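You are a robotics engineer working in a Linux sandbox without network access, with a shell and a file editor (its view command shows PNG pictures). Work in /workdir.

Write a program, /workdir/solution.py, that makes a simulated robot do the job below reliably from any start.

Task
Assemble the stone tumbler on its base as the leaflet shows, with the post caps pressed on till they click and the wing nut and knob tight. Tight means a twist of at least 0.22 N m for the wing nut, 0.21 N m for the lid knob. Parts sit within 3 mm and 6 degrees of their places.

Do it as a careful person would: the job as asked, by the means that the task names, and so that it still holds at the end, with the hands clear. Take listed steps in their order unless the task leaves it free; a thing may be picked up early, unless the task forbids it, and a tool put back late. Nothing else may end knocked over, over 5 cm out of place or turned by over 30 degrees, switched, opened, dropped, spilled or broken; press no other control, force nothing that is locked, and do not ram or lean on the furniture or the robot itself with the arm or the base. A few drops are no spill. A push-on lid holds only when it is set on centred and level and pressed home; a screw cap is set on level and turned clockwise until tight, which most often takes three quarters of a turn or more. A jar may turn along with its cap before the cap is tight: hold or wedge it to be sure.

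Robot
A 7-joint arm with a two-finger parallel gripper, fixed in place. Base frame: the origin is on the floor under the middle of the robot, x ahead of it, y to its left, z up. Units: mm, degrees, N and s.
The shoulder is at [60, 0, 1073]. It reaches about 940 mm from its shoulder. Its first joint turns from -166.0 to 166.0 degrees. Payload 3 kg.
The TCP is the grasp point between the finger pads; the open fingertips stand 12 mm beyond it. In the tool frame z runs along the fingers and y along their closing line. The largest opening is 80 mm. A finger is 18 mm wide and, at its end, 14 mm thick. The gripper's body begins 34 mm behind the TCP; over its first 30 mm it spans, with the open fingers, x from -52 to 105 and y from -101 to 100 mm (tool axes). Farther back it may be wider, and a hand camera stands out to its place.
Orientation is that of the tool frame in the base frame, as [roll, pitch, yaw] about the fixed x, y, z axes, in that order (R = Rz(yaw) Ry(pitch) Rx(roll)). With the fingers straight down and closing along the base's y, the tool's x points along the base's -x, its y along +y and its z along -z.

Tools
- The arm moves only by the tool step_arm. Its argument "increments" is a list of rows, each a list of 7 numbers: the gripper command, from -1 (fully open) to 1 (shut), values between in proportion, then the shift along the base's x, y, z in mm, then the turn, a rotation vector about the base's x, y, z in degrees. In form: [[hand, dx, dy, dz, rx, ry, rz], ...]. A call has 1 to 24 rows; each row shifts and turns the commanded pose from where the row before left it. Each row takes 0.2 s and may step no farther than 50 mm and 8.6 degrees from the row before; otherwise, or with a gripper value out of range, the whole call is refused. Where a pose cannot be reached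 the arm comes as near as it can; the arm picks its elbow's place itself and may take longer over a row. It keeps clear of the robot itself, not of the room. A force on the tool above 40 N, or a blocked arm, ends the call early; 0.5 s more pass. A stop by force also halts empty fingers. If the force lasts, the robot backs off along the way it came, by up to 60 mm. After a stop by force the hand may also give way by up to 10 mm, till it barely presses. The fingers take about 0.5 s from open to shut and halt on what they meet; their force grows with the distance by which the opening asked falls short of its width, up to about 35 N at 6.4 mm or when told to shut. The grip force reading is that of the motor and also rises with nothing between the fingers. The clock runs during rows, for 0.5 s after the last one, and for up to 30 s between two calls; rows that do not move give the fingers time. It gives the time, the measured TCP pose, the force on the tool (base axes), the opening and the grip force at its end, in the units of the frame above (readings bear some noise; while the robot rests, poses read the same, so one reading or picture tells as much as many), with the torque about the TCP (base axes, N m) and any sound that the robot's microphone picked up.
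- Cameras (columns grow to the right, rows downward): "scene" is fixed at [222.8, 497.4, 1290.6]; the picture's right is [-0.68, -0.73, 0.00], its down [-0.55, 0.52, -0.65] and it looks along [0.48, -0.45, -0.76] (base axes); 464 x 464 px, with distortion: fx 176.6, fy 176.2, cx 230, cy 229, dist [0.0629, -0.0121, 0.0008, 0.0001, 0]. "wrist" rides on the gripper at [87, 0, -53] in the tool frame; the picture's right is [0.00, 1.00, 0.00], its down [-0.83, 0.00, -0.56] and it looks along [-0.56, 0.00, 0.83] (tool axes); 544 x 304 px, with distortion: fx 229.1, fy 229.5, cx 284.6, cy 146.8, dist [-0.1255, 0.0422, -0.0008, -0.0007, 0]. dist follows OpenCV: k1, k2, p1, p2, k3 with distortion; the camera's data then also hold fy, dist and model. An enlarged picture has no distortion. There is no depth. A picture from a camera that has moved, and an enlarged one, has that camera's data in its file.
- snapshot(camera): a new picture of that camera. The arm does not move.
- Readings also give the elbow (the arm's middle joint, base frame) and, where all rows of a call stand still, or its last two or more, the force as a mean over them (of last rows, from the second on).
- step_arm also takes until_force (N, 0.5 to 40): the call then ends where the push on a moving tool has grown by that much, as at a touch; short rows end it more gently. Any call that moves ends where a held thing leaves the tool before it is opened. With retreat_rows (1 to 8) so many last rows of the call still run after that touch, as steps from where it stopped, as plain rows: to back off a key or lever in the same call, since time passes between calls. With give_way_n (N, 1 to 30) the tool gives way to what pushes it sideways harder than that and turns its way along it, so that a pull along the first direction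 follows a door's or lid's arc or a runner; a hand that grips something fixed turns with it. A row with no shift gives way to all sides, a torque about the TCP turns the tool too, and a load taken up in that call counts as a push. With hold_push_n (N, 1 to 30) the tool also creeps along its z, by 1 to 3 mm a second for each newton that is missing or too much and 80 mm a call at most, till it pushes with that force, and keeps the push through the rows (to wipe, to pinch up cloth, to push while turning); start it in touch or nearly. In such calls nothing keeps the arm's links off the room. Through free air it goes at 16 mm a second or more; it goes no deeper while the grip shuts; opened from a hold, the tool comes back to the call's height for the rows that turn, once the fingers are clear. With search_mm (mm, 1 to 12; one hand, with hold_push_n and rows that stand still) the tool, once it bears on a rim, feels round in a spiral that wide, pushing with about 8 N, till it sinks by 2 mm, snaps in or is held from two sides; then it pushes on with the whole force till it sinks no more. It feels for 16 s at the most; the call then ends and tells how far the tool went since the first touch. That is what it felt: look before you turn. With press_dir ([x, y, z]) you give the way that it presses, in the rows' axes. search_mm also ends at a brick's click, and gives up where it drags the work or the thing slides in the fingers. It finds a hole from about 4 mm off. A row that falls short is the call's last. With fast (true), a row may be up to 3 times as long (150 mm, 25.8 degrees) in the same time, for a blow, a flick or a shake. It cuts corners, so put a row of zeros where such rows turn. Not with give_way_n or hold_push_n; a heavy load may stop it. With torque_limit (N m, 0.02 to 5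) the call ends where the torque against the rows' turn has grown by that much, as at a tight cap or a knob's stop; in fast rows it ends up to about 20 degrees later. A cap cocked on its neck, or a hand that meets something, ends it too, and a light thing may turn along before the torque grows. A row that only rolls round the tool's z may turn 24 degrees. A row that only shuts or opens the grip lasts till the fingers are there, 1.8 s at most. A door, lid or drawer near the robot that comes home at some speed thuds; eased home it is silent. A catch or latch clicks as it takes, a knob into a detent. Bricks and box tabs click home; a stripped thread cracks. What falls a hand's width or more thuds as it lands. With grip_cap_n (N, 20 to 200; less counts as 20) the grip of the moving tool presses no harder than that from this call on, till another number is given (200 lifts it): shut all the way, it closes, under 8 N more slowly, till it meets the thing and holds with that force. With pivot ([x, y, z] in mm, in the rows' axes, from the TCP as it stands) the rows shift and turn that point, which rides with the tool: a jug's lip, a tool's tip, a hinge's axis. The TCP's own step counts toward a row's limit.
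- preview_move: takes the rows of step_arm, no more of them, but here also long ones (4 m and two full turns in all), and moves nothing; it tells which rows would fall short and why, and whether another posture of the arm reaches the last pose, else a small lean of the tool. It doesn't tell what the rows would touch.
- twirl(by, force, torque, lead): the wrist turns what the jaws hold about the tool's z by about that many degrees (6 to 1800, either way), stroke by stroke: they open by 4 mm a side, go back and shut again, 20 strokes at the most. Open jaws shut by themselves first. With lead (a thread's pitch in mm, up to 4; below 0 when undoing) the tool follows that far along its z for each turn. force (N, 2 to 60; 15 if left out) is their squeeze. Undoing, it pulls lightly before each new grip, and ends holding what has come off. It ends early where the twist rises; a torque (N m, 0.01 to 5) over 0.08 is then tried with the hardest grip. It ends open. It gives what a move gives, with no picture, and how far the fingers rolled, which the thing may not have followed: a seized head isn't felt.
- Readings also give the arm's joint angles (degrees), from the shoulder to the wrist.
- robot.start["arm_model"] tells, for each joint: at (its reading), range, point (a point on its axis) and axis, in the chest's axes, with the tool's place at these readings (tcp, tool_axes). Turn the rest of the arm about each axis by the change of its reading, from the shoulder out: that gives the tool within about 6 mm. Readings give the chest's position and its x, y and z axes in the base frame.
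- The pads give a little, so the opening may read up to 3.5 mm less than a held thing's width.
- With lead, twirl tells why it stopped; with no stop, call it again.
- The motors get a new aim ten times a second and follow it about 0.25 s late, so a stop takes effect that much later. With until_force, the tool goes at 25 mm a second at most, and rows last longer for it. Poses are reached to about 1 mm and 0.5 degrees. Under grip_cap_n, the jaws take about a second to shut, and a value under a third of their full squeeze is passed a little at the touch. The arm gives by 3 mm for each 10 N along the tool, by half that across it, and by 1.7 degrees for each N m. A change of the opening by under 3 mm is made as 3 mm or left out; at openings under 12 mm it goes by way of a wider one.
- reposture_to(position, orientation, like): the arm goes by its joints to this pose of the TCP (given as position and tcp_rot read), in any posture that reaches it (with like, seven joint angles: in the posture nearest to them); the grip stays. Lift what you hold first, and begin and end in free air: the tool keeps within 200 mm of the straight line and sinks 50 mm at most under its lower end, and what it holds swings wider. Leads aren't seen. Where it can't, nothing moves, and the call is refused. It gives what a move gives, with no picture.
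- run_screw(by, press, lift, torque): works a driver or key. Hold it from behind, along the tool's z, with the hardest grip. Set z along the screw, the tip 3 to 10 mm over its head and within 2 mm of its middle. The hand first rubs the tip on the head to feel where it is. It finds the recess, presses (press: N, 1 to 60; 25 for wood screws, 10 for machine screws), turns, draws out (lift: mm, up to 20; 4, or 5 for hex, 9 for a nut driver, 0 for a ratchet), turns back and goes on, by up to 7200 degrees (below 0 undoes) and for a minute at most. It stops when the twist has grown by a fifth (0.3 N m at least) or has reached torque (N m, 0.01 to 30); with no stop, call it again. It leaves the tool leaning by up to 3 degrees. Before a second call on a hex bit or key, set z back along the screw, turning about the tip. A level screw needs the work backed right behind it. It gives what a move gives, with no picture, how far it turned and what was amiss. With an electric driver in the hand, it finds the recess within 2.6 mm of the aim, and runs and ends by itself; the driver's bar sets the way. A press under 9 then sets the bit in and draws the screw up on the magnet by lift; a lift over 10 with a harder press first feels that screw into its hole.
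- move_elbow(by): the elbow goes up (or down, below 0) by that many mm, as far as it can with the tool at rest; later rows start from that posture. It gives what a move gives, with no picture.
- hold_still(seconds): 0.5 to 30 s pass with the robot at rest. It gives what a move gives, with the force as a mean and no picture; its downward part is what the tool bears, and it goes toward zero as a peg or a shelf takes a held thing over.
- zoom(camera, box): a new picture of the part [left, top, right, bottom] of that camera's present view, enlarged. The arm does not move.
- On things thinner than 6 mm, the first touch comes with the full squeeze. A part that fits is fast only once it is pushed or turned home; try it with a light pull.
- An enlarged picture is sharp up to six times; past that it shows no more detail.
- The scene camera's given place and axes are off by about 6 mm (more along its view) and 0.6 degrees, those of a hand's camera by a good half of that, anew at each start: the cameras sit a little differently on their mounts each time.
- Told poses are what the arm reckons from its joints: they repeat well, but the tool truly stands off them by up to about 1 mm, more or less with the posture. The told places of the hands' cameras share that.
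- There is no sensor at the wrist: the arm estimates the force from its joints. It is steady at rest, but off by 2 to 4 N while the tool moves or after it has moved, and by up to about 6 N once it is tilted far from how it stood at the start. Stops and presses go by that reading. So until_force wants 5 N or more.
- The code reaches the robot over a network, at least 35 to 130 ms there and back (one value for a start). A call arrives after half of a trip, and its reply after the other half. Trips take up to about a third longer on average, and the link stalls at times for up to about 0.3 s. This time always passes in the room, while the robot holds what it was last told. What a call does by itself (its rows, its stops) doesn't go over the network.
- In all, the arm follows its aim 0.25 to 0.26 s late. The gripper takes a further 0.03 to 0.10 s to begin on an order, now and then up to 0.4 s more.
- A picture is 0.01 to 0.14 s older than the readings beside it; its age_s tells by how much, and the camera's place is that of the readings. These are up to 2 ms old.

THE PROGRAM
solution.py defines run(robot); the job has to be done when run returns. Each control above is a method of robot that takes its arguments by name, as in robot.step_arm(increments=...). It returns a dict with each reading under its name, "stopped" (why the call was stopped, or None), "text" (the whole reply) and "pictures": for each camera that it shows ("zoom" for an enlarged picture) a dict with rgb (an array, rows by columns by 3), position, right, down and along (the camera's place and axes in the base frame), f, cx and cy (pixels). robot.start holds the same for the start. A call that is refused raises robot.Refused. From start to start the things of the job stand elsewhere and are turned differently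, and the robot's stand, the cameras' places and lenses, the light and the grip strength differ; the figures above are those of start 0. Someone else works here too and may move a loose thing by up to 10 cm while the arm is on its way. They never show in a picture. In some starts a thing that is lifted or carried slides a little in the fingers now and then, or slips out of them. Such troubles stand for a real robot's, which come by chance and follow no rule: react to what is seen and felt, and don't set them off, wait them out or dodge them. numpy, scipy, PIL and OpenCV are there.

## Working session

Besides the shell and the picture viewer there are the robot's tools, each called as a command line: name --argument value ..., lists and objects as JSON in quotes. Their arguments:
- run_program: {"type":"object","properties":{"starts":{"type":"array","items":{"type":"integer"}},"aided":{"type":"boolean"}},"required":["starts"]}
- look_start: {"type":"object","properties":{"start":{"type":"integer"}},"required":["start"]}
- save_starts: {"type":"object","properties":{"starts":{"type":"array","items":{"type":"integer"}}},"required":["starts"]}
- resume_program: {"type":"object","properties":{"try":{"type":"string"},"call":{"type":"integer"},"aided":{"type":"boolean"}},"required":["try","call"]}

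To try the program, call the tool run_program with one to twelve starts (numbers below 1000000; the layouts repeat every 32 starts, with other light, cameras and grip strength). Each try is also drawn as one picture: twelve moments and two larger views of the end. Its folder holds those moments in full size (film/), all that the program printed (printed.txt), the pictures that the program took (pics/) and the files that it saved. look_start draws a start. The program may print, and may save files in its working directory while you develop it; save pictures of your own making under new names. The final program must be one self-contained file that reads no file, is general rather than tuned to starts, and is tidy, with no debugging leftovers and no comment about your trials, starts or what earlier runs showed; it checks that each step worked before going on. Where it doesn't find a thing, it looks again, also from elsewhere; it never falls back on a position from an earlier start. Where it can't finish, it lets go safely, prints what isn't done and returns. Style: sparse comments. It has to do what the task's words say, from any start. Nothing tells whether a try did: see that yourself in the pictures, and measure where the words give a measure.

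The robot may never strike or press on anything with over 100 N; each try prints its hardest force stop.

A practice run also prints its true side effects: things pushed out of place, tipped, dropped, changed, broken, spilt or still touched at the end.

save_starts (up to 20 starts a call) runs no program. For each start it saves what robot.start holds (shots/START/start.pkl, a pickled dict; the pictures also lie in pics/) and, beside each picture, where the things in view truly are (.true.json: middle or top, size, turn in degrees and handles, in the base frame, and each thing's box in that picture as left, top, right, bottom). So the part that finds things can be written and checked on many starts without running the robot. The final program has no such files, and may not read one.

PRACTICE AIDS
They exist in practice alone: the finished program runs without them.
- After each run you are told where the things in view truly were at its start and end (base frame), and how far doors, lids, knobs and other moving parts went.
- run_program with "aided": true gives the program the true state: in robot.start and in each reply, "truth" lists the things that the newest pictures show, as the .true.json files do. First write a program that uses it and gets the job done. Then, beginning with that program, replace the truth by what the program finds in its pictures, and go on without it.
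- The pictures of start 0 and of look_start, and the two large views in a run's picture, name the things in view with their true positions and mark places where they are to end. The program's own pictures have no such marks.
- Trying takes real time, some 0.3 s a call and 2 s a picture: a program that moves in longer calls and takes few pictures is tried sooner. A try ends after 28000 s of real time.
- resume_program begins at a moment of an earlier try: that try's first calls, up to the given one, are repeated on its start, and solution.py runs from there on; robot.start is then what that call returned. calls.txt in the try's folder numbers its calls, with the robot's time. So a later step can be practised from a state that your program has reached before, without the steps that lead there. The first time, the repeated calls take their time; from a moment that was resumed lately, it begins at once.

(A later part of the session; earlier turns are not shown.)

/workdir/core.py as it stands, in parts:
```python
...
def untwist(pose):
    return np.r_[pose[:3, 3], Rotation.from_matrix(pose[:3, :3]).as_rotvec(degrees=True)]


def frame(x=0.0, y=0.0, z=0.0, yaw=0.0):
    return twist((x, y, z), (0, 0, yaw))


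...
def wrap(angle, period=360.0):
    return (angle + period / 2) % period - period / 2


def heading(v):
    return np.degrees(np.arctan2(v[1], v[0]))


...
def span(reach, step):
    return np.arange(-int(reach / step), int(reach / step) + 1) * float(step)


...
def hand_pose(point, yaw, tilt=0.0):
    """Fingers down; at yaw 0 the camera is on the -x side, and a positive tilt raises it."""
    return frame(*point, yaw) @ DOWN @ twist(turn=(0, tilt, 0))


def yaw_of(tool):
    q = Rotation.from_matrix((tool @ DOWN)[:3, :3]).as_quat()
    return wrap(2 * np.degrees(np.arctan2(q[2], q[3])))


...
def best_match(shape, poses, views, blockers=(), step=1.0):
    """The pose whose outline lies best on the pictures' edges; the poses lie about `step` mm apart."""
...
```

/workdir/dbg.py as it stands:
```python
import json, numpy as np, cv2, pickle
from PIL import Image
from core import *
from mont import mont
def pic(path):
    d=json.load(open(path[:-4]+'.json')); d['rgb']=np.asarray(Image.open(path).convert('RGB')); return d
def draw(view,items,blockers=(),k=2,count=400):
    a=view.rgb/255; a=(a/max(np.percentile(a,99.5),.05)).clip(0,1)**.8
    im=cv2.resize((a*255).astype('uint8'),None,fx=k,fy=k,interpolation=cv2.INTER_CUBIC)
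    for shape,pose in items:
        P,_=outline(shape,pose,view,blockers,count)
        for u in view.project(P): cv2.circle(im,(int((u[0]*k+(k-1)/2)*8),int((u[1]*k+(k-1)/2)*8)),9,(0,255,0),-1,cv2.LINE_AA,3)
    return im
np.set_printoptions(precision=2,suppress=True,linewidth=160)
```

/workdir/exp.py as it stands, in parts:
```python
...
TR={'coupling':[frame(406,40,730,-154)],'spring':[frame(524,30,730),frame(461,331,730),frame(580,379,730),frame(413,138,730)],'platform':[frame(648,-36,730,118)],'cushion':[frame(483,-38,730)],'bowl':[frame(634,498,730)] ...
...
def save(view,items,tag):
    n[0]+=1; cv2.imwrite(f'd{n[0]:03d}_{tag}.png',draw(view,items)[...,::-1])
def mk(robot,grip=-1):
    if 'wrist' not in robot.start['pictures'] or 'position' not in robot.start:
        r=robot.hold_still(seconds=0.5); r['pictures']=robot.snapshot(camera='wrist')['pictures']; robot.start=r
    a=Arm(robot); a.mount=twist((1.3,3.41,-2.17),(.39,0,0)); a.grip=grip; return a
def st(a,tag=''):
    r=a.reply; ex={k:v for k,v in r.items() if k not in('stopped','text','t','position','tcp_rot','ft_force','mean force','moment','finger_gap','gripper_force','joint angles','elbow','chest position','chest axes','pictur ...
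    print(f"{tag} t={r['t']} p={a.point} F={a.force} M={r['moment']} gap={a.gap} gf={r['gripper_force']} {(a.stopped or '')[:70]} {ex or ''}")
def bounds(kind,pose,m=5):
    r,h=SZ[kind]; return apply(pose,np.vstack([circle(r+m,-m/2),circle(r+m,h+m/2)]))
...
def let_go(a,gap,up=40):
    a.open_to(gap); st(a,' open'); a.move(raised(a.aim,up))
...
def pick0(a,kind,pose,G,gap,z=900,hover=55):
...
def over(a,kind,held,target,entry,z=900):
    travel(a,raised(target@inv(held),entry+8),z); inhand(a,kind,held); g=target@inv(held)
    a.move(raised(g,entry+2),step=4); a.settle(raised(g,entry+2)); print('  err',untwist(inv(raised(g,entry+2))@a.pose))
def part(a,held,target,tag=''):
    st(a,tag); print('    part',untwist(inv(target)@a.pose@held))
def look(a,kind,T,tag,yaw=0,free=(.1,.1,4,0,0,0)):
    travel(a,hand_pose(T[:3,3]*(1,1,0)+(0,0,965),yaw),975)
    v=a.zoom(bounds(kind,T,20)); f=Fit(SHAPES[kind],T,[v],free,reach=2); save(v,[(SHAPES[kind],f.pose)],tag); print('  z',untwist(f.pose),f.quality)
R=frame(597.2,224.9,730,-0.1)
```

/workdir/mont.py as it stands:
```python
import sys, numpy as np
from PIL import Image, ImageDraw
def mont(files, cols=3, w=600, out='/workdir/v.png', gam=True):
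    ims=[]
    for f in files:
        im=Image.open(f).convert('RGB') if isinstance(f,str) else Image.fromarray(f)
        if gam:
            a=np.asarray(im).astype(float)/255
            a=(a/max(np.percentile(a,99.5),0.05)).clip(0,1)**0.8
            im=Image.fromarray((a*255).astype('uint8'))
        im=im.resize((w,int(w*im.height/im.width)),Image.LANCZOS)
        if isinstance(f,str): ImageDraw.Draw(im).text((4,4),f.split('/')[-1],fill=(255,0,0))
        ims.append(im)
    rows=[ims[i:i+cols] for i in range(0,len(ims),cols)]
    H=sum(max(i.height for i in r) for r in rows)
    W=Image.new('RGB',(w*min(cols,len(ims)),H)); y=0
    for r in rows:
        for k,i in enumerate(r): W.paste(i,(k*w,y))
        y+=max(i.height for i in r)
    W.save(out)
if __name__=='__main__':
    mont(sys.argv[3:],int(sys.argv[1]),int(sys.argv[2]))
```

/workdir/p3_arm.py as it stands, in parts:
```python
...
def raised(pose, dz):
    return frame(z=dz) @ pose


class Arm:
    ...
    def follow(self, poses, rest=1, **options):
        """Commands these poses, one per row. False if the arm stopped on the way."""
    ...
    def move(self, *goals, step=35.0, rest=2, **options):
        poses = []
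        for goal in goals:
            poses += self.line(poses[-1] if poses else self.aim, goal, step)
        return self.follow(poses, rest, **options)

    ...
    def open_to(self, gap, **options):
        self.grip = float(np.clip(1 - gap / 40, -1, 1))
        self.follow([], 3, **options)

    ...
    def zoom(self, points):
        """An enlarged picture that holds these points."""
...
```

View /workdir/v.png

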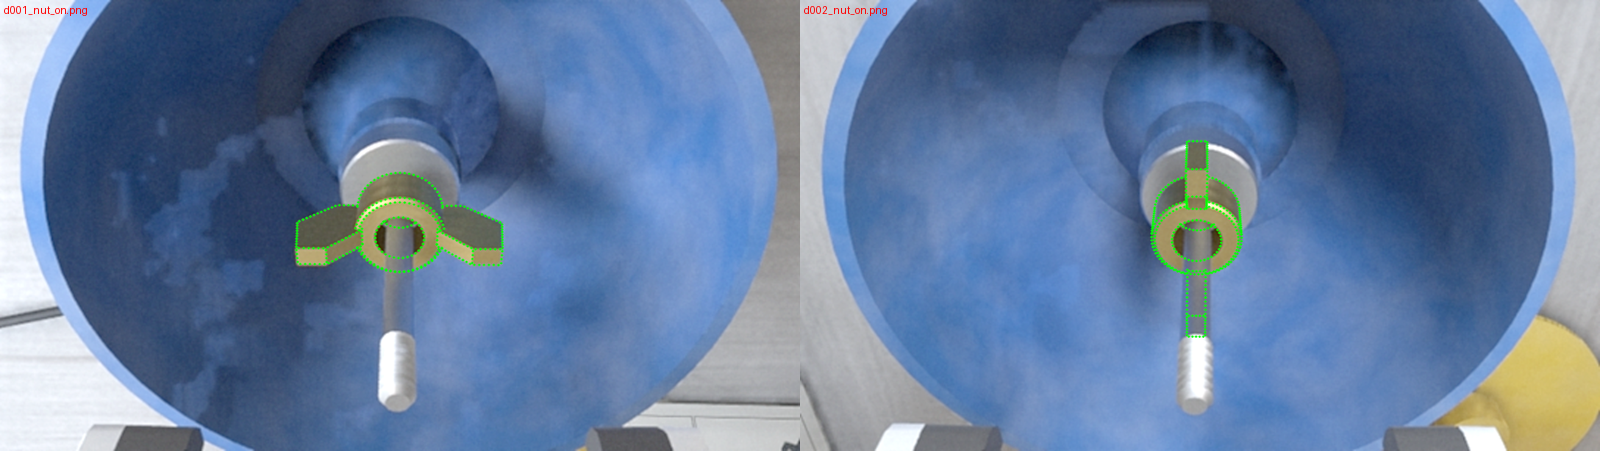

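```bash
cd /workdir; cat >> exp.py <<'E'
def wing(psi,z,r=22.5): return frame(R[0,3],R[1,3],z,psi)@hand_pose((r,0,0),0,12)
def nutlook(a,psi,z):
    S=SHAPES['nut']; T=frame(R[0,3],R[1,3],z,psi); v=a.zoom(bounds('nut',T,8))
    p,s=best_match(S,[T@frame(0,0,dz,y) for dz in span(5,1) for y in span(20,2.5)],[v]); f=Fit(S,p,[v],(.3,.3,3,0,0,5),reach=.8); save(v,[(S,f.pose)],'nut'); print('  nut',untwist(f.pose),round(f.quality,2)); return f.pose
E
cat > solution.py <<'E'
import sys; sys.path.insert(0,'/workdir')
from exp import *
def run(robot):
    a=mk(robot); psi=90; z=884.5
    a.open_to(20); a.move(wing(psi,975))
    for k in range(8):
        a.move(wing(psi,z+45)); p=nutlook(a,psi,z); z=p[2,3]; psi+=wrap(heading(p[:3,0])-psi,180)
        a.move(wing(psi,z+18),step=3,until_force=6); st(a,'down'); a.open_to(11)
        ok=True
        for e in (60,120,180):
            ok=a.follow([wing(psi-d,z+18) for d in np.arange(e-55,e+1,5)],1,until_force=8); st(a,f'turn {yaw_of(a.pose):.0f}')
            if not ok: break
        if not ok: break
        a.open_to(20); a.move(wing(psi-180,z+45)); a.follow([wing(psi-180+d,z+45) for d in np.arange(7.5,181,7.5)]); psi+=6
E
```

```text
(no output)
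```

resume_program --try "014_start0" --call 345

```text
start 0: the program ran to its end; ended at 721 s after 92 calls; force stops 0; side effects: none; picture: runs/015_start0/film.png
truly, at the start (base frame, mm): drive coupling middle [406.0, 40.0, 746.0], turned -154.0 degrees; coil spring middle [524.0, 30.0, 747.0], turned 138.0 degrees; coil spring middle [461.0, 331.0, 747.0], turned 34.0 degrees; coil spring middle [580.0, 379.0, 747.0], turned -102.0 degrees; coil spring middle [413.0, 138.0, 747.0], turned -177.0 degrees; bowl platform middle [648.0, -36.0, 794.0], turned 118.0 degrees; bowl cushion middle [483.0, -38.0, 735.0], turned -90.0 degrees; tumbler bowl middle [634.0, 498.0, 767.0], turned 92.0 degrees; steel spacer middle [539.0, 96.0, 735.0], turned 68.0 degrees; bowl lid middle [447.0, 454.0, 744.0], turned -94.0 degrees; nylon washer middle [483.0, 192.0, 735.0], turned 141.0 degrees; post cap middle [703.0, 317.0, 740.0], turned -6.0 degrees; post cap middle [468.0, 64.0, 740.0], turned -159.0 degrees; post cap middle [452.0, 104.0, 740.0], turned 83.0 degrees; post cap middle [380.0, -7.0, 740.0], turned 79.0 degrees; wing nut middle [655.0, 92.0, 739.0], turned -16.0 degrees
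truly, at the end (base frame, mm): bowl platform middle [598.0, 225.0, 878.0], turned 89.0 degrees; tumbler bowl middle [598.0, 225.0, 866.0], turned 2.0 degrees; steel spacer middle [598.0, 225.0, 874.0], turned 0.0 degrees; bowl lid middle [447.0, 454.0, 744.0], turned -94.0 degrees; nylon washer middle [483.0, 192.0, 735.0], turned 141.0 degrees; post cap middle [548.0, 275.0, 829.0], turned -102.0 degrees; post cap middle [548.0, 175.0, 829.0], turned 78.0 degrees; wing nut middle [598.0, 225.0, 890.0], turned 7.0 degrees; lid knob middle [504.0, -116.0, 739.0], turned -39.0 degrees; leaflet middle [921.0, 438.0, 863.0], turned -92.0 degrees
ap=19.9 gf=0.1  
turn 50 t=587.5 p=[611.8 243.1 899.8] F=[0.5 1.5 0.8] M=[-0.01, 0.19, -0.02] gap=11.0 gf=0.5  
turn -9 t=590.6 p=[620.4 222.1 899.8] F=[0.8 0.3 1.4] M=[0.19, 0.06, -0.19] gap=11.0 gf=0.3  
turn -69 t=593.8 p=[606.7 204.9 899.9] F=[ 2.7 -0.1  0. ] M=[0.04, 0.15, -0.11] gap=11.1 gf=0.5  
  nut [597.3  224.65 880.78   0.    -0.   122.63] 0.65
down t=606.8 p=[586.1 244.7 899.8] F=[ 0.64  0.54 -0.26] M=[-0.02, 0.17, 0.13] gap=20.1 gf=0.0  
turn 63 t=611.0 p=[608.6 246.  899.4] F=[-1.2  0.8 -0.3] M=[-0.17, 0.17, -0.02] gap=11.3 gf=1.0  
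turn 3 t=614.2 p=[620.7 227.  899.5] F=[ 0.4  0.8 -0.1] M=[0.02, 0.1, -0.1] gap=11.2 gf=0.7  
turn -57 t=617.4 p=[610.4 206.8 899.5] F=[ 1.4  1.6 -0.1] M=[-0.2, 0.2, -0.02] gap=11.3 gf=0.6  
  nut [597.1  224.5  880.79   0.    -0.   136.37] 0.64
down t=630.4 p=[582.4 241.1 899.7] F=[ 0.6   0.07 -0.06] M=[0.1, 0.24, 0.0] gap=20.4 gf=0.1  
turn 76 t=634.9 p=[604.2 246.8 899.6] F=[-0.9 -0.6  0.4] M=[0.04, 0.08, -0.08] gap=11.4 gf=0.0  
turn 16 t=638.1 p=[620.1 232.1 899.7] F=[1.3 2.1 0.3] M=[0.05, 0.01, -0.09] gap=11.6 gf=0.7  
turn -44 t=641.2 p=[615.  209.9 899.2] F=[0.1 0.1 1.5] M=[-0.06, -0.02, -0.02] gap=11.3 gf=0.1  
  nut [596.85 224.25 880.95   0.    -0.   150.13] 0.63
down t=654.1 p=[578.7 236.6 899.3] F=[-0.43  0.25  0.86] M=[0.0, 0.04, 0.02] gap=20.4 gf=0.1  
turn 90 t=658.4 p=[598.4 247.9 899.9] F=[0.  0.2 0.1] M=[-0.09, 0.1, -0.05] gap=11.4 gf=0.8  
turn 30 t=661.5 p=[617.7 236.1 900. ] F=[ 0.6  1.7 -0.1] M=[-0.04, 0.16, -0.21] gap=11.6 gf=0.6  
turn -30 t=664.7 p=[618.1 214.3 899.4] F=[2.3 1.4 0.5] M=[-0.08, 0.07, -0.03] gap=11.6 gf=1.1  
  nut [597.24 224.23 880.29   0.    -0.   163.9 ] 0.61
down t=677.4 p=[577.2 231.1 898.5] F=[-0.58  0.08  1.97] M=[-0.1, 0.01, 0.07] gap=19.6 gf=0.1  
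turn 104 t=682.0 p=[593.1 247.  898.7] F=[-0.9  0.3  0.7] M=[-0.1, 0.08, 0.0] gap=10.7 gf=0.4  
turn 44 t=685.1 p=[614.6 240.4 898.9] F=[-0.5  0.9  0.4] M=[-0.02, -0.12, -0.02] gap=10.7 gf=1.0  
turn -16 t=688.3 p=[621.1 218.6 898.9] F=[0.2 0.5 0.6] M=[0.13, 0.14, -0.16] gap=10.7 gf=0.1  
  nut [597.18 224.16 879.8    0.    -0.   175.6 ] 0.6
down t=701.4 p=[576.8 227.  898.9] F=[-0.41  0.75  0.58] M=[0.02, -0.1, 0.07] gap=19.7 gf=0.0  
turn 116 t=705.9 p=[589.1 245.2 898.6] F=[ 0.3 -0.9  1.2] M=[-0.05, 0.18, 0.01] gap=10.8 gf=1.0  
turn 56 t=709.1 p=[611.7 243.3 898.7] F=[1.4 0.4 0.2] M=[-0.02, 0.01, -0.17] gap=10.7 gf=0.0  
turn -4 t=712.2 p=[621.2 223.3 898.7] F=[ 1.7  1.1 -1.1] M=[0.06, 0.08, 0.01] gap=10.9 gf=1.0
```

```bash
cd /workdir; cut -c1-200 runs/015_start0/printed.txt; python3 mont.py 4 480 runs/015_start0/d00[1-9]*.png; tail -1 runs/015_start0/calls.txt
```

```text
  nut [597.04 225.55 882.69   0.     0.    89.32] 0.62
down t=535.3 p=[597.3 247.1 900.8] F=[0.45 0.19 0.43] M=[0.0, -0.01, 0.05] gap=19.5 gf=0.1  
turn 29 t=539.8 p=[617.  235.7 900.8] F=[0.4 0.4 0.8] M=[-0.14, 0.0, 0.01] gap=11.6 gf=0.1  
turn -31 t=543.0 p=[616.6 213.6 900.6] F=[ 1.  -0.5  1. ] M=[0.06, 0.12, -0.06] gap=11.6 gf=0.1  
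turn -91 t=546.1 p=[597.2 202.2 900.5] F=[ 1.5 -1.5  0.8] M=[0.12, -0.07, 0.02] gap=11.8 gf=1.2  
  nut [597.21 224.17 881.3    0.    -0.   100.62] 0.65
down t=559.1 p=[592.7 247.3 900. ] F=[ 1.42 -0.64  0.35] M=[0.04, 0.16, 0.0] gap=19.8 gf=0.2  
turn 41 t=563.6 p=[613.9 239.8 900.1] F=[-1.3  2.4  0.7] M=[0.03, -0.03, -0.06] gap=11.1 gf=1.0  
turn -19 t=566.8 p=[618.8 217.6 899.5] F=[0.6 1.9 0.6] M=[-0.24, 0.1, -0.05] gap=10.9 gf=0.1  
turn -79 t=569.9 p=[602.  203.  899.9] F=[-0.8 -0.7  0.2] M=[0.29, -0.11, -0.07] gap=10.9 gf=0.2  
  nut [597.25 224.69 881.25   0.    -0.   110.49] 0.62
down t=583.0 p=[590.2 246.4 899.9] F=[0.68 0.68 0.04] M=[0.04, 0.19, 0.09] gap=19.9 gf=0.1  
turn 50 t=587.5 p=[611.8 243.1 899.8] F=[0.5 1.5 0.8] M=[-0.01, 0.19, -0.02] gap=11.0 gf=0.5  
turn -9 t=590.6 p=[620.4 222.1 899.8] F=[0.8 0.3 1.4] M=[0.19, 0.06, -0.19] gap=11.0 gf=0.3  
turn -69 t=593.8 p=[606.7 204.9 899.9] F=[ 2.7 -0.1  0. ] M=[0.04, 0.15, -0.11] gap=11.1 gf=0.5  
  nut [597.3  224.65 880.78   0.    -0.   122.63] 0.65
down t=606.8 p=[586.1 244.7 899.8] F=[ 0.64  0.54 -0.26] M=[-0.02, 0.17, 0.13] gap=20.1 gf=0.0  
turn 63 t=611.0 p=[608.6 246.  899.4] F=[-1.2  0.8 -0.3] M=[-0.17, 0.17, -0.02] gap=11.3 gf=1.0  
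turn 3 t=614.2 p=[620.7 227.  899.5] F=[ 0.4  0.8 -0.1] M=[0.02, 0.1, -0.1] gap=11.2 gf=0.7  
turn -57 t=617.4 p=[610.4 206.8 899.5] F=[ 1.4  1.6 -0.1] M=[-0.2, 0.2, -0.02] gap=11.3 gf=0.6  
  nut [597.1  224.5  880.79   0.    -0.   136.37] 0.64
down t=630.4 p=[582.4 241.1 899.7] F=[ 0.6   0.07 -0.06] M=[0.1, 0.24, 0.0] gap=20.4 gf=0.1  
turn 76 t=634.9 p=[604.2 246.8 899.6] F=[-0.9 -0.6  0.4] M=[0.04, 0.08, -0.08] gap=11.4 gf=0.0  
turn 16 t=638.1 p=[620.1 232.1 899.7] F=[1.3 2.1 0.3] M=[0.05, 0.01, -0.09] gap=11.6 gf=0.7  
turn -44 t=641.2 p=[615.  209.9 899.2] F=[0.1 0.1 1.5] M=[-0.06, -0.02, -0.02] gap=11.3 gf=0.1  
  nut [596.85 224.25 880.95   0.    -0.   150.13] 0.63
down t=654.1 p=[578.7 236.6 899.3] F=[-0.43  0.25  0.86] M=[0.0, 0.04, 0.02] gap=20.4 gf=0.1  
turn 90 t=658.4 p=[598.4 247.9 899.9] F=[0.  0.2 0.1] M=[-0.09, 0.1, -0.05] gap=11.4 gf=0.8  
turn 30 t=661.5 p=[617.7 236.1 900. ] F=[ 0.6  1.7 -0.1] M=[-0.04, 0.16, -0.21] gap=11.6 gf=0.6  
turn -30 t=664.7 p=[618.1 214.3 899.4] F=[2.3 1.4 0.5] M=[-0.08, 0.07, -0.03] gap=11.6 gf=1.1  
  nut [597.24 224.23 880.29   0.    -0.   163.9 ] 0.61
down t=677.4 p=[577.2 231.1 898.5] F=[-0.58  0.08  1.97] M=[-0.1, 0.01, 0.07] gap=19.6 gf=0.1  
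turn 104 t=682.0 p=[593.1 247.  898.7] F=[-0.9  0.3  0.7] M=[-0.1, 0.08, 0.0] gap=10.7 gf=0.4  
turn 44 t=685.1 p=[614.6 240.4 898.9] F=[-0.5  0.9  0.4] M=[-0.02, -0.12, -0.02] gap=10.7 gf=1.0  
turn -16 t=688.3 p=[621.1 218.6 898.9] F=[0.2 0.5 0.6] M=[0.13, 0.14, -0.16] gap=10.7 gf=0.1  
  nut [597.18 224.16 879.8    0.    -0.   175.6 ] 0.6
down t=701.4 p=[576.8 227.  898.9] F=[-0.41  0.75  0.58] M=[0.02, -0.1, 0.07] gap=19.7 gf=0.0  
turn 116 t=705.9 p=[589.1 245.2 898.6] F=[ 0.3 -0.9  1.2] M=[-0.05, 0.18, 0.01] gap=10.8 gf=1.0  
turn 56 t=709.1 p=[611.7 243.3 898.7] F=[1.4 0.4 0.2] M=[-0.02, 0.01, -0.17] gap=10.7 gf=0.0  
turn -4 t=712.2 p=[621.2 223.3 898.7] F=[ 1.7  1.1 -1.1] M=[0.06, 0.08, 0.01] gap=10.9 gf=1.0  
437 721.0 s step_arm
```

View /workdir/v.png

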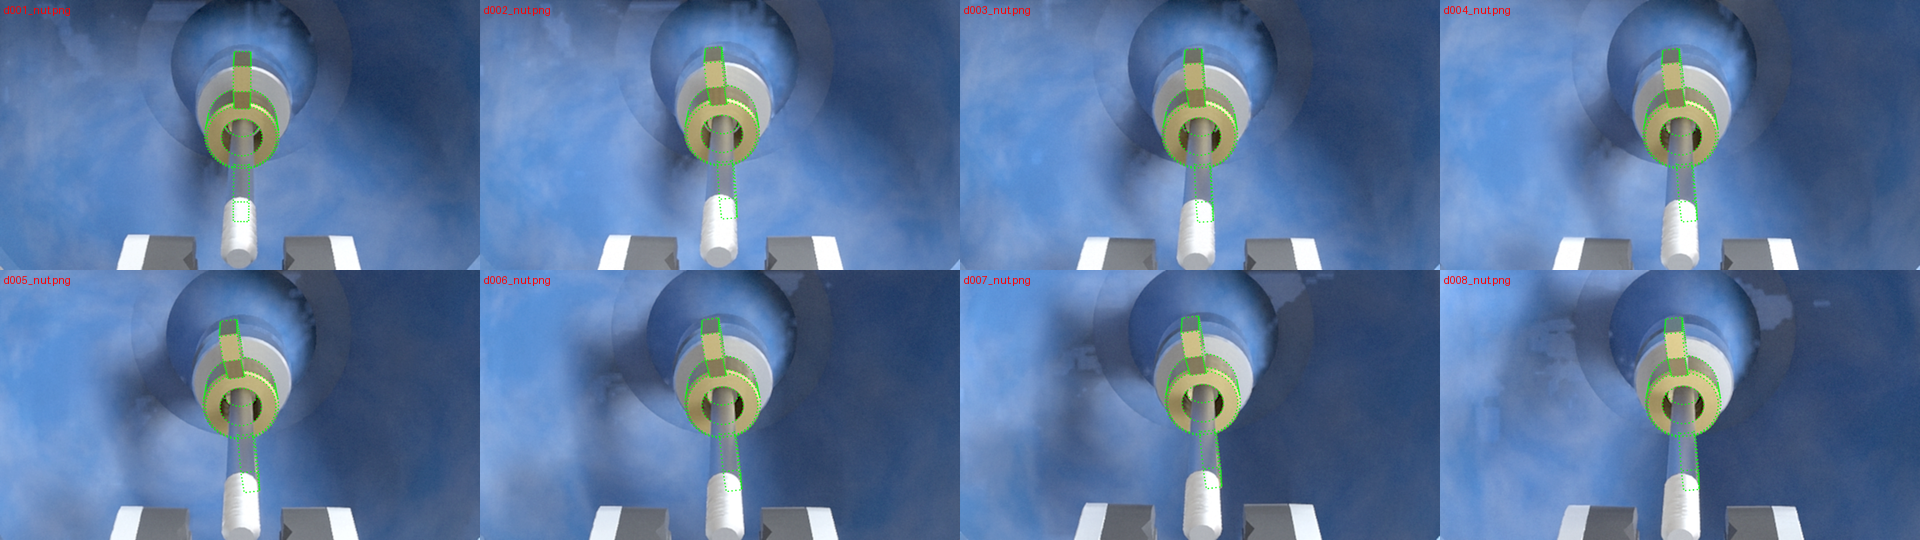

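```bash
cd /workdir; cat > solution.py <<'E'
import sys; sys.path.insert(0,'/workdir')
from exp import *
def tq(a):
    r=a.point-R[:3,3]; return np.cross(r,a.force)[2]/1000
def run(robot):
    a=mk(robot); psi=184; z=880
    a.open_to(20)
    for k in range(12):
        a.move(wing(psi,z+45)); p=nutlook(a,psi,z); z=p[2,3]; psi+=wrap(heading(p[:3,0])-psi,180)
        a.move(wing(psi,z+18),step=3,until_force=6); a.open_to(11)
        ok=True
        for e in (60,120,180):
            ok=a.follow([wing(psi-d,z+18) for d in np.arange(e-55,e+1,5)],1,until_force=6); st(a,f'turn {yaw_of(a.pose):.0f}')
            if not ok: break
        if not ok: break
        a.open_to(20); a.move(wing(psi-180,z+45)); a.follow([wing(psi-180+d,z+45) for d in np.arange(7.5,181,7.5)]); psi+=6
        if psi>200: psi-=180
    psi=yaw_of(a.pose)
    for k in range(30):
        psi-=3; a.follow([wing(psi,z+18)],3); st(a,f'{psi:.0f} {heading(a.point-R[:3,3]):.1f} {tq(a):.3f}')
        if tq(a)>.45: break
E
```

```text
(no output)
```

resume_program --try "015_start0" --call 437

```text
start 0: the program crashed; ended at 856 s after 68 calls; force stops 0; side effects: tu nut is still touched; picture: runs/016_start0/film.png
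truly, at the start (base frame, mm): drive coupling middle [406.0, 40.0, 746.0], turned -154.0 degrees; coil spring middle [524.0, 30.0, 747.0], turned 138.0 degrees; coil spring middle [461.0, 331.0, 747.0], turned 34.0 degrees; coil spring middle [580.0, 379.0, 747.0], turned -102.0 degrees; coil spring middle [413.0, 138.0, 747.0], turned -177.0 degrees; bowl platform middle [648.0, -36.0, 794.0], turned 118.0 degrees; bowl cushion middle [483.0, -38.0, 735.0], turned -90.0 degrees; tumbler bowl middle [634.0, 498.0, 767.0], turned 92.0 degrees; steel spacer middle [539.0, 96.0, 735.0], turned 68.0 degrees; bowl lid middle [447.0, 454.0, 744.0], turned -94.0 degrees; nylon washer middle [483.0, 192.0, 735.0], turned 141.0 degrees; post cap middle [703.0, 317.0, 740.0], turned -6.0 degrees; post cap middle [468.0, 64.0, 740.0], turned -159.0 degrees; post cap middle [452.0, 104.0, 740.0], turned 83.0 degrees; post cap middle [380.0, -7.0, 740.0], turned 79.0 degrees; wing nut middle [655.0, 92.0, 739.0], turned -16.0 degrees
truly, at the end (base frame, mm): bowl platform middle [597.0, 226.0, 879.0], turned 90.0 degrees; tumbler bowl middle [596.0, 226.0, 867.0], turned 1.0 degrees; steel spacer middle [596.0, 226.0, 874.0], turned -2.0 degrees; bowl lid middle [447.0, 454.0, 744.0], turned -94.0 degrees; nylon washer middle [483.0, 192.0, 735.0], turned 141.0 degrees; post cap middle [548.0, 275.0, 829.0], turned -102.0 degrees; post cap middle [548.0, 175.0, 829.0], turned 78.0 degrees; wing nut middle [597.0, 226.0, 889.0], turned -124.0 degrees; lid knob middle [504.0, -116.0, 739.0], turned -39.0 degrees; leaflet middle [921.0, 438.0, 863.0], turned -92.0 degrees
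2 -1.65  0.54] M=[0.06, 0.0, -0.16] gap=11.9 gf=1.9  
-123 -117.5 0.147 t=844.0 p=[586.9 205.1 895.8] F=[ 5.68 -3.33 -0.81] M=[0.01, 0.08, -0.21] gap=12.1 gf=3.0  
-126 -119.9 0.168 t=845.3 p=[586.1 205.6 895.7] F=[ 6.53 -3.78 -0.63] M=[0.17, 0.13, -0.05] gap=12.2 gf=3.0  
-129 -122.5 0.140 t=846.6 p=[585.3 206.2 895.7] F=[ 5.6  -2.94 -0.39] M=[0.16, -0.11, -0.13] gap=12.1 gf=2.7  
-132 -126.5 0.140 t=848.0 p=[583.8 206.8 895.8] F=[ 5.47 -3.08  0.61] M=[0.1, 0.12, -0.09] gap=12.1 gf=2.7  
-135 -128.5 0.120 t=849.4 p=[583.3 207.4 895.9] F=[ 4.74 -2.69 -0.49] M=[-0.13, -0.19, -0.05] gap=12.1 gf=2.7  
-138 -130.1 0.136 t=850.7 p=[582.8 207.8 896. ] F=[ 5.47 -2.98 -0.5 ] M=[-0.06, -0.09, -0.07] gap=12.2 gf=3.3  
-141 -134.1 0.159 t=852.1 p=[581.3 208.5 895.9] F=[ 5.77 -4.02  1.33] M=[-0.01, 0.05, 0.05] gap=12.2 gf=3.2  
-144 -136.1 0.184 t=853.4 p=[581.1 209.4 896. ] F=[ 5.69 -5.94  1.79] M=[0.04, 0.09, -0.06] gap=12.4 gf=4.1  
-147 -138.8 0.187 t=854.8 p=[580.3 210.1 895.8] F=[ 4.41 -7.2   2.33] M=[0.09, -0.06, -0.16] gap=12.3 gf=3.3  
-150 -139.0 0.180 t=855.5 p=[580.2 210.1 895.8] F=[ 3.9 -7.2  2.6] M=[0.1, -0.07, -0.16] gap=12.3 gf=3.7 out of reach, approached as far as the arm can {'out of reach, approached as far as the arm can': 'row 1 (row 1: joint 7 at its end (1 is at the shoulder); short by 1.0 mm and 3.0 degrees)'}
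-153 -139.1 0.178 t=856.3 p=[580.2 210.2 895.8] F=[ 3.8 -7.2  2.6] M=[0.1, -0.05, -0.17] gap=12.3 gf=3.7 out of reach, approached as far as the arm can {'out of reach, approached as far as the arm can': 'row 1 (row 1: joint 7 at its end (1 is at the shoulder); short by 5.0 mm and 6.0 degrees)'}
Traceback (most recent call last):
  File "solution.py", line 20, in run
    psi-=3; a.follow([wing(psi,z+18)],3); st(a,f'{psi:.0f} {heading(a.point-R[:3,3]):.1f} {tq(a):.3f}')
            ~~~~~~~~^^^^^^^^^^^^^^^^^^^^
  File "/workdir/core.py", line 455, in follow
    self.read(self.robot.step_arm(increments=rows, **options))
              ~~~~~~~~~~~~~~~~~~~^^^^^^^^^^^^^^^^^^^^^^^^^^^^
Refused: row 1 steps farther than a row can; nothing moved
```

```bash
cd /workdir; cut -c1-170 runs/016_start0/printed.txt | head -30;  tail -1 runs/016_start0/calls.txt
```

```text
  nut [ 597.3   223.88  879.88   -0.      0.   -172.37] 0.56
turn 128 t=732.5 p=[583.6 243.2 897.5] F=[ 0.  -1.2 -0.2] M=[-0.02, 0.01, 0.02] gap=10.9 gf=0.1  
turn 67 t=735.6 p=[605.7 246.2 897.7] F=[ 0.3 -0.7  1.4] M=[0.14, 0.04, -0.13] gap=10.9 gf=0.1  
turn 7 t=738.8 p=[620.3 228.3 897.7] F=[ 0.9 -0.1  0.5] M=[0.13, 0.07, -0.05] gap=10.9 gf=0.0  
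  nut [ 597.2   223.96  879.75   -0.      0.   -159.99] 0.58
turn 140 t=756.4 p=[581.  240.3 897.7] F=[-0.8 -1.9  0.7] M=[0.09, -0.13, 0.13] gap=11.0 gf=1.0  
turn 80 t=759.5 p=[601.9 247.5 898.1] F=[0.4 0.2 0.3] M=[-0.07, 0.17, -0.11] gap=11.0 gf=0.5  
turn 20 t=762.7 p=[619.1 233.7 898. ] F=[ 0.2  1.5 -0.2] M=[0.08, 0.1, 0.07] gap=11.1 gf=0.3  
  nut [598.64 223.73 878.52   0.    -0.    34.79] 0.64
turn -25 t=786.1 p=[619.4 216.4 896.5] F=[0.7 1.3 1. ] M=[-0.05, 0.17, -0.07] gap=11.2 gf=0.5  
turn -85 t=789.2 p=[601.1 204.  896.9] F=[ 1.9 -0.7  0.6] M=[-0.08, 0.1, -0.14] gap=11.3 gf=0.7  
turn -145 t=793.2 p=[580.4 212.5 896.7] F=[-1.3  0.3  1.1] M=[-0.06, 0.08, -0.09] gap=11.0 gf=0.1  
  nut [597.63 225.13 877.85   0.    -0.    41.08] 0.6
turn -19 t=811.4 p=[619.7 218.9 896. ] F=[0.3 1.2 0.3] M=[0.0, -0.1, -0.11] gap=11.2 gf=0.4  
turn -79 t=814.6 p=[603.1 204.  896.1] F=[0.2 0.3 0.9] M=[-0.01, 0.02, -0.03] gap=11.1 gf=0.0  
turn -139 t=817.7 p=[581.8 210.9 896.2] F=[ 0.3 -1.2  0.9] M=[-0.07, -0.2, -0.13] gap=11.3 gf=0.6  
  nut [597.73 224.28 877.3    0.    -0.    50.92] 0.62
turn -9 t=835.3 p=[621.  222.4 895.1] F=[0.6 1.2 0.3] M=[0.06, 0.05, -0.1] gap=11.4 gf=0.7  
turn -69 t=838.4 p=[606.7 205.  894.9] F=[0.9 0.2 0.9] M=[0.07, 0.2, -0.18] gap=11.3 gf=0.4  
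turn -117 t=841.2 p=[589.9 204.2 895.2] F=[-0.4 -0.3  0.7] M=[0.05, 0.08, 0.05] gap=11.3 gf=0.1 stopped in row 11: the force on the tool changed by as much as was ask {'s
-120 -115.8 0.114 t=842.6 p=[587.4 204.6 895.6] F=[ 4.82 -1.65  0.54] M=[0.06, 0.0, -0.16] gap=11.9 gf=1.9  
-123 -117.5 0.147 t=844.0 p=[586.9 205.1 895.8] F=[ 5.68 -3.33 -0.81] M=[0.01, 0.08, -0.21] gap=12.1 gf=3.0  
-126 -119.9 0.168 t=845.3 p=[586.1 205.6 895.7] F=[ 6.53 -3.78 -0.63] M=[0.17, 0.13, -0.05] gap=12.2 gf=3.0  
-129 -122.5 0.140 t=846.6 p=[585.3 206.2 895.7] F=[ 5.6  -2.94 -0.39] M=[0.16, -0.11, -0.13] gap=12.1 gf=2.7  
-132 -126.5 0.140 t=848.0 p=[583.8 206.8 895.8] F=[ 5.47 -3.08  0.61] M=[0.1, 0.12, -0.09] gap=12.1 gf=2.7  
-135 -128.5 0.120 t=849.4 p=[583.3 207.4 895.9] F=[ 4.74 -2.69 -0.49] M=[-0.13, -0.19, -0.05] gap=12.1 gf=2.7  
-138 -130.1 0.136 t=850.7 p=[582.8 207.8 896. ] F=[ 5.47 -2.98 -0.5 ] M=[-0.06, -0.09, -0.07] gap=12.2 gf=3.3  
-141 -134.1 0.159 t=852.1 p=[581.3 208.5 895.9] F=[ 5.77 -4.02  1.33] M=[-0.01, 0.05, 0.05] gap=12.2 gf=3.2  
-144 -136.1 0.184 t=853.4 p=[581.1 209.4 896. ] F=[ 5.69 -5.94  1.79] M=[0.04, 0.09, -0.06] gap=12.4 gf=4.1  
-147 -138.8 0.187 t=854.8 p=[580.3 210.1 895.8] F=[ 4.41 -7.2   2.33] M=[0.09, -0.06, -0.16] gap=12.3 gf=3.3  
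504 856.3 s step_arm
```

```bash
cd /workdir; cat > solution.py <<'E'
import sys; sys.path.insert(0,'/workdir')
from exp import *
def tq(a):
    r=a.point-R[:3,3]; return np.cross(r,a.force)[2]/1000
def run(robot):
    a=mk(robot,.72); z=878.5
    psi=-130
    for d in range(-145,-124,5): a.follow([wing(d,z+17.5)],0)
    a.open_to(20); a.move(raised(a.aim,28),step=8); a.follow([wing(-125+d,z+45) for d in np.arange(7.5,181,7.5)]); psi=55
    p=nutlook(a,psi,z); psi+=wrap(heading(p[:3,0])-psi,180)
    a.move(wing(psi,z+18),step=3,until_force=6); a.open_to(11)
    for k in range(45):
        psi-=4; a.follow([wing(psi,z+18)],3); st(a,f'{psi:.0f} {heading(a.point-R[:3,3]):.1f} {tq(a):.3f}')
        if tq(a)>.75 or a.stopped: break
E
```

```text
(no output)
```

resume_program --try "016_start0" --call 502

```text
start 0: the program ran to its end; ended at 927 s after 53 calls; force stops 0; side effects: tu nut is still touched; picture: runs/017_start0/film.png
truly, at the start (base frame, mm): drive coupling middle [406.0, 40.0, 746.0], turned -154.0 degrees; coil spring middle [524.0, 30.0, 747.0], turned 138.0 degrees; coil spring middle [461.0, 331.0, 747.0], turned 34.0 degrees; coil spring middle [580.0, 379.0, 747.0], turned -102.0 degrees; coil spring middle [413.0, 138.0, 747.0], turned -177.0 degrees; bowl platform middle [648.0, -36.0, 794.0], turned 118.0 degrees; bowl cushion middle [483.0, -38.0, 735.0], turned -90.0 degrees; tumbler bowl middle [634.0, 498.0, 767.0], turned 92.0 degrees; steel spacer middle [539.0, 96.0, 735.0], turned 68.0 degrees; bowl lid middle [447.0, 454.0, 744.0], turned -94.0 degrees; nylon washer middle [483.0, 192.0, 735.0], turned 141.0 degrees; post cap middle [703.0, 317.0, 740.0], turned -6.0 degrees; post cap middle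 [468.0, 64.0, 740.0], turned -159.0 degrees; post cap middle [452.0, 104.0, 740.0], turned 83.0 degrees; post cap middle [380.0, -7.0, 740.0], turned 79.0 degrees; wing nut middle [655.0, 92.0, 739.0], turned -16.0 degrees
truly, at the end (base frame, mm): bowl platform middle [597.0, 224.0, 879.0], turned 90.0 degrees; tumbler bowl middle [596.0, 224.0, 866.0], turned -8.0 degrees; steel spacer middle [596.0, 224.0, 874.0], turned -20.0 degrees; bowl lid middle [447.0, 454.0, 744.0], turned -94.0 degrees; nylon washer middle [483.0, 192.0, 735.0], turned 141.0 degrees; post cap middle [548.0, 275.0, 829.0], turned -102.0 degrees; post cap middle [548.0, 175.0, 829.0], turned 78.0 degrees; wing nut middle [596.0, 224.0, 888.0], turned 121.0 degrees; lid knob middle [504.0, -116.0, 739.0], turned -39.0 degrees; leaflet middle [921.0, 438.0, 863.0], turned -92.0 degrees
897.0 p=[618.9 226.7 896.1] F=[ 9.43 12.3  -0.63] M=[0.31, 0.1, 0.07] gap=13.1 gf=7.5  
-18 0.8 0.240 t=898.3 p=[619.  225.2 896.2] F=[ 8.69 11.15 -1.09] M=[-0.05, 0.06, -0.17] gap=12.9 gf=6.5  
-22 -2.9 0.274 t=899.7 p=[618.9 223.8 896.2] F=[10.41 12.09 -0.2 ] M=[0.06, -0.29, -0.02] gap=13.2 gf=7.4  
-26 -7.1 0.278 t=901.0 p=[619.  222.2 896. ] F=[13.64 11.08 -1.08] M=[0.03, -0.15, -0.06] gap=13.3 gf=7.8  
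-30 -11.1 0.268 t=902.4 p=[618.7 220.7 896.1] F=[15.69  9.41 -2.46] M=[0.24, -0.11, -0.23] gap=13.5 gf=8.6  
-34 -15.7 0.312 t=903.7 p=[618.2 219.  896.2] F=[16.62 10.2  -1.67] M=[0.02, -0.26, -0.23] gap=13.8 gf=8.7  
-38 -20.2 0.343 t=905.1 p=[617.9 217.3 896.3] F=[16.61 10.48 -2.24] M=[0.13, -0.12, -0.12] gap=13.8 gf=9.2  
-42 -24.2 0.398 t=906.4 p=[617.2 215.9 895.9] F=[19.94 10.94 -3.14] M=[-0.03, -0.18, -0.22] gap=14.3 gf=11.1  
-46 -28.0 0.412 t=907.8 p=[616.8 214.5 896.2] F=[21.93  9.37 -3.33] M=[0.09, -0.22, -0.05] gap=14.3 gf=10.9  
-50 -32.5 0.456 t=909.1 p=[615.9 213.  896.2] F=[24.92  8.55 -3.33] M=[0.23, -0.08, -0.24] gap=14.7 gf=12.5  
-54 -36.5 0.450 t=910.5 p=[615.2 211.6 896.2] F=[23.    8.01 -3.71] M=[0.05, -0.24, -0.24] gap=14.5 gf=11.1  
-58 -41.2 0.493 t=911.9 p=[614.1 210.1 896.3] F=[25.3   6.99 -4.85] M=[0.16, -0.18, -0.21] gap=14.8 gf=12.6  
-62 -44.8 0.491 t=913.2 p=[613.2 209.  896.4] F=[25.56  5.28 -3.27] M=[0.06, 0.0, -0.19] gap=14.8 gf=12.0  
-66 -49.8 0.574 t=914.6 p=[611.8 207.6 896.3] F=[27.72  6.45 -4.63] M=[0.03, -0.11, -0.22] gap=15.1 gf=14.1  
-70 -52.6 0.576 t=915.9 p=[611.1 206.7 896.3] F=[29.25  3.16 -5.57] M=[-0.03, -0.04, -0.38] gap=15.3 gf=14.0  
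-74 -57.8 0.604 t=917.3 p=[609.4 205.5 896.3] F=[28.7   3.89 -4.22] M=[0.08, -0.24, -0.09] gap=15.4 gf=14.7  
-78 -61.8 0.650 t=918.6 p=[608.1 204.6 896.4] F=[30.43  2.96 -5.21] M=[0.18, -0.1, -0.13] gap=15.5 gf=15.1  
-82 -64.7 0.620 t=920.5 p=[607.2 203.7 896.3] F=[28.48  1.62  0.12] M=[-0.06, -0.23, -0.21] gap=14.2 gf=15.3  
-86 -67.7 0.687 t=921.8 p=[606.1 203.2 896.6] F=[31.31  0.87 -5.61] M=[0.18, -0.23, -0.31] gap=14.3 gf=15.7  
-90 -71.9 0.683 t=923.2 p=[604.5 202.5 896.4] F=[30.94 -1.34 -2.08] M=[-0.12, -0.22, -0.23] gap=14.4 gf=15.8  
-94 -75.6 0.728 t=924.5 p=[603.1 202.  896.6] F=[32.24 -1.78 -2.17] M=[-0.11, -0.17, -0.16] gap=14.5 gf=15.7  
-98 -79.3 0.734 t=925.9 p=[601.6 201.7 896.6] F=[32.32 -3.65 -3.49] M=[0.19, -0.06, -0.16] gap=14.4 gf=16.1  
-102 -82.6 0.766 t=927.3 p=[600.3 201.1 896.5] F=[32.8  -4.82 -2.34] M=[0.01, -0.2, -0.35] gap=14.4 gf=16.5
```

```bash
cd /workdir; cut -c1-170 runs/017_start0/printed.txt | head -30;  tail -1 runs/017_start0/calls.txt
```

```text
  nut [597.05 225.37 877.26  -0.    -0.    53.55] 0.62
50 57.7 -0.030 t=874.8 p=[609.6 244.5 896.1] F=[ 1.19 -0.56  0.43] M=[0.04, 0.21, -0.11] gap=11.3 gf=0.0  
46 54.1 0.000 t=876.2 p=[610.8 243.7 895.9] F=[ 0.78  1.1  -0.6 ] M=[-0.08, 0.18, -0.13] gap=11.3 gf=0.1  
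42 50.6 -0.007 t=877.5 p=[612.  242.9 896.3] F=[ 0.33 -0.04  0.45] M=[0.0, 0.05, -0.11] gap=11.3 gf=0.2  
38 47.2 0.001 t=878.9 p=[612.5 241.4 896.4] F=[0.13 0.19 0.55] M=[-0.17, 0.04, 0.02] gap=11.3 gf=0.1  
34 43.0 0.033 t=880.2 p=[613.8 240.4 895.9] F=[-0.67  1.35  2.25] M=[0.14, 0.0, -0.08] gap=11.6 gf=0.9  
30 38.7 0.030 t=881.6 p=[614.3 238.6 896. ] F=[-0.51  1.35 -0.44] M=[-0.08, 0.06, -0.08] gap=11.4 gf=0.7  
26 37.1 0.075 t=882.9 p=[614.9 238.3 895.8] F=[-1.95  2.76  1.15] M=[0.08, 0.31, -0.05] gap=11.7 gf=1.6  
22 36.1 0.088 t=884.3 p=[614.9 237.8 895.8] F=[-1.42  3.94  1.23] M=[-0.03, 0.0, -0.07] gap=12.0 gf=2.7  
18 34.3 0.118 t=885.6 p=[615.4 237.3 895.8] F=[-1.29  5.63  0.77] M=[0.05, 0.02, -0.15] gap=12.0 gf=3.0  
14 31.6 0.155 t=887.0 p=[616.2 236.6 895.8] F=[-1.48  7.26  0.67] M=[0.07, 0.3, -0.16] gap=12.4 gf=3.5  
10 27.8 0.175 t=888.9 p=[616.7 235.2 896.1] F=[1.16 9.59 1.23] M=[0.2, -0.01, -0.28] gap=12.3 gf=3.9  
6 25.0 0.182 t=890.2 p=[617.4 234.3 896.1] F=[ 0.37  9.16 -0.24] M=[0.08, -0.01, -0.01] gap=12.4 gf=4.4  
2 21.2 0.190 t=891.6 p=[618.1 233.  895.8] F=[ 2.68 10.14  0.68] M=[0.2, -0.09, -0.06] gap=12.7 gf=4.9  
-2 16.7 0.229 t=892.9 p=[618.6 231.3 896. ] F=[ 4.76 12.13  0.15] M=[0.07, -0.09, -0.03] gap=12.7 gf=5.8  
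-6 13.0 0.195 t=894.3 p=[618.5 229.8 896.1] F=[ 6.12 10.56 -0.58] M=[0.16, -0.05, 0.04] gap=12.7 gf=5.3  
-10 9.5 0.224 t=895.6 p=[618.8 228.5 896.1] F=[ 7.15 11.58  0.39] M=[0.1, -0.13, -0.17] gap=12.9 gf=5.7  
-14 4.7 0.250 t=897.0 p=[618.9 226.7 896.1] F=[ 9.43 12.3  -0.63] M=[0.31, 0.1, 0.07] gap=13.1 gf=7.5  
-18 0.8 0.240 t=898.3 p=[619.  225.2 896.2] F=[ 8.69 11.15 -1.09] M=[-0.05, 0.06, -0.17] gap=12.9 gf=6.5  
-22 -2.9 0.274 t=899.7 p=[618.9 223.8 896.2] F=[10.41 12.09 -0.2 ] M=[0.06, -0.29, -0.02] gap=13.2 gf=7.4  
-26 -7.1 0.278 t=901.0 p=[619.  222.2 896. ] F=[13.64 11.08 -1.08] M=[0.03, -0.15, -0.06] gap=13.3 gf=7.8  
-30 -11.1 0.268 t=902.4 p=[618.7 220.7 896.1] F=[15.69  9.41 -2.46] M=[0.24, -0.11, -0.23] gap=13.5 gf=8.6  
-34 -15.7 0.312 t=903.7 p=[618.2 219.  896.2] F=[16.62 10.2  -1.67] M=[0.02, -0.26, -0.23] gap=13.8 gf=8.7  
-38 -20.2 0.343 t=905.1 p=[617.9 217.3 896.3] F=[16.61 10.48 -2.24] M=[0.13, -0.12, -0.12] gap=13.8 gf=9.2  
-42 -24.2 0.398 t=906.4 p=[617.2 215.9 895.9] F=[19.94 10.94 -3.14] M=[-0.03, -0.18, -0.22] gap=14.3 gf=11.1  
-46 -28.0 0.412 t=907.8 p=[616.8 214.5 896.2] F=[21.93  9.37 -3.33] M=[0.09, -0.22, -0.05] gap=14.3 gf=10.9  
-50 -32.5 0.456 t=909.1 p=[615.9 213.  896.2] F=[24.92  8.55 -3.33] M=[0.23, -0.08, -0.24] gap=14.7 gf=12.5  
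-54 -36.5 0.450 t=910.5 p=[615.2 211.6 896.2] F=[23.    8.01 -3.71] M=[0.05, -0.24, -0.24] gap=14.5 gf=11.1  
-58 -41.2 0.493 t=911.9 p=[614.1 210.1 896.3] F=[25.3   6.99 -4.85] M=[0.16, -0.18, -0.21] gap=14.8 gf=12.6  
-62 -44.8 0.491 t=913.2 p=[613.2 209.  896.4] F=[25.56  5.28 -3.27] M=[0.06, 0.0, -0.19] gap=14.8 gf=12.0  
555 927.3 s step_arm
```

```bash
cd /workdir; cat > solution.py <<'E'
import sys; sys.path.insert(0,'/workdir')
from exp import *
def run(robot):
    a=mk(robot,.72); z=878.5
    a.follow([wing(d,z+18) for d in range(-54,-30,4)]); a.open_to(20); a.move(raised(a.aim,80),step=10)
    a.move(hand_pose((500,200,1000),0))
    print(robot.reposture_to(position=[500,200,1000],orientation=[180,0,180],like=[24,0,0,130,0,50,24])['text']); a.follow([],1); a.aim=a.pose
    h=pick0(a,'lid',TR['lid'][0],hand_pose((0,0,23),50),56,z=1000)
    T=R@frame(0,0,168,-30)
    over(a,'lid',h,T,46,z=1000)
    a.move(raised(a.aim,-52),step=2,until_force=8); part(a,h,T,' low')
    let_go(a,50,50); look(a,'lid',T,'lid_on')
    h=pick0(a,'washer',TR['washer'][0],hand_pose((0,0,13),16),40,z=1000)
    T=R@frame(0,0,196)
    over(a,'washer',h,T,18,z=1000)
    a.move(raised(a.aim,-24),step=2,until_force=8); part(a,h,T,' low')
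    let_go(a,36,50); look(a,'washer',T,'washer_on')
    h=pick0(a,'knob',TR['knob'][0],hand_pose((0,0,13.5),0),46,z=1000)
    T=R@frame(0,0,206,60)
    over(a,'knob',h,T,9,z=1000)
    a.move(raised(a.aim,-14),step=1,until_force=6); part(a,h,T,' low')
    print(a.reply['text'])
E
```

```text
(no output)
```

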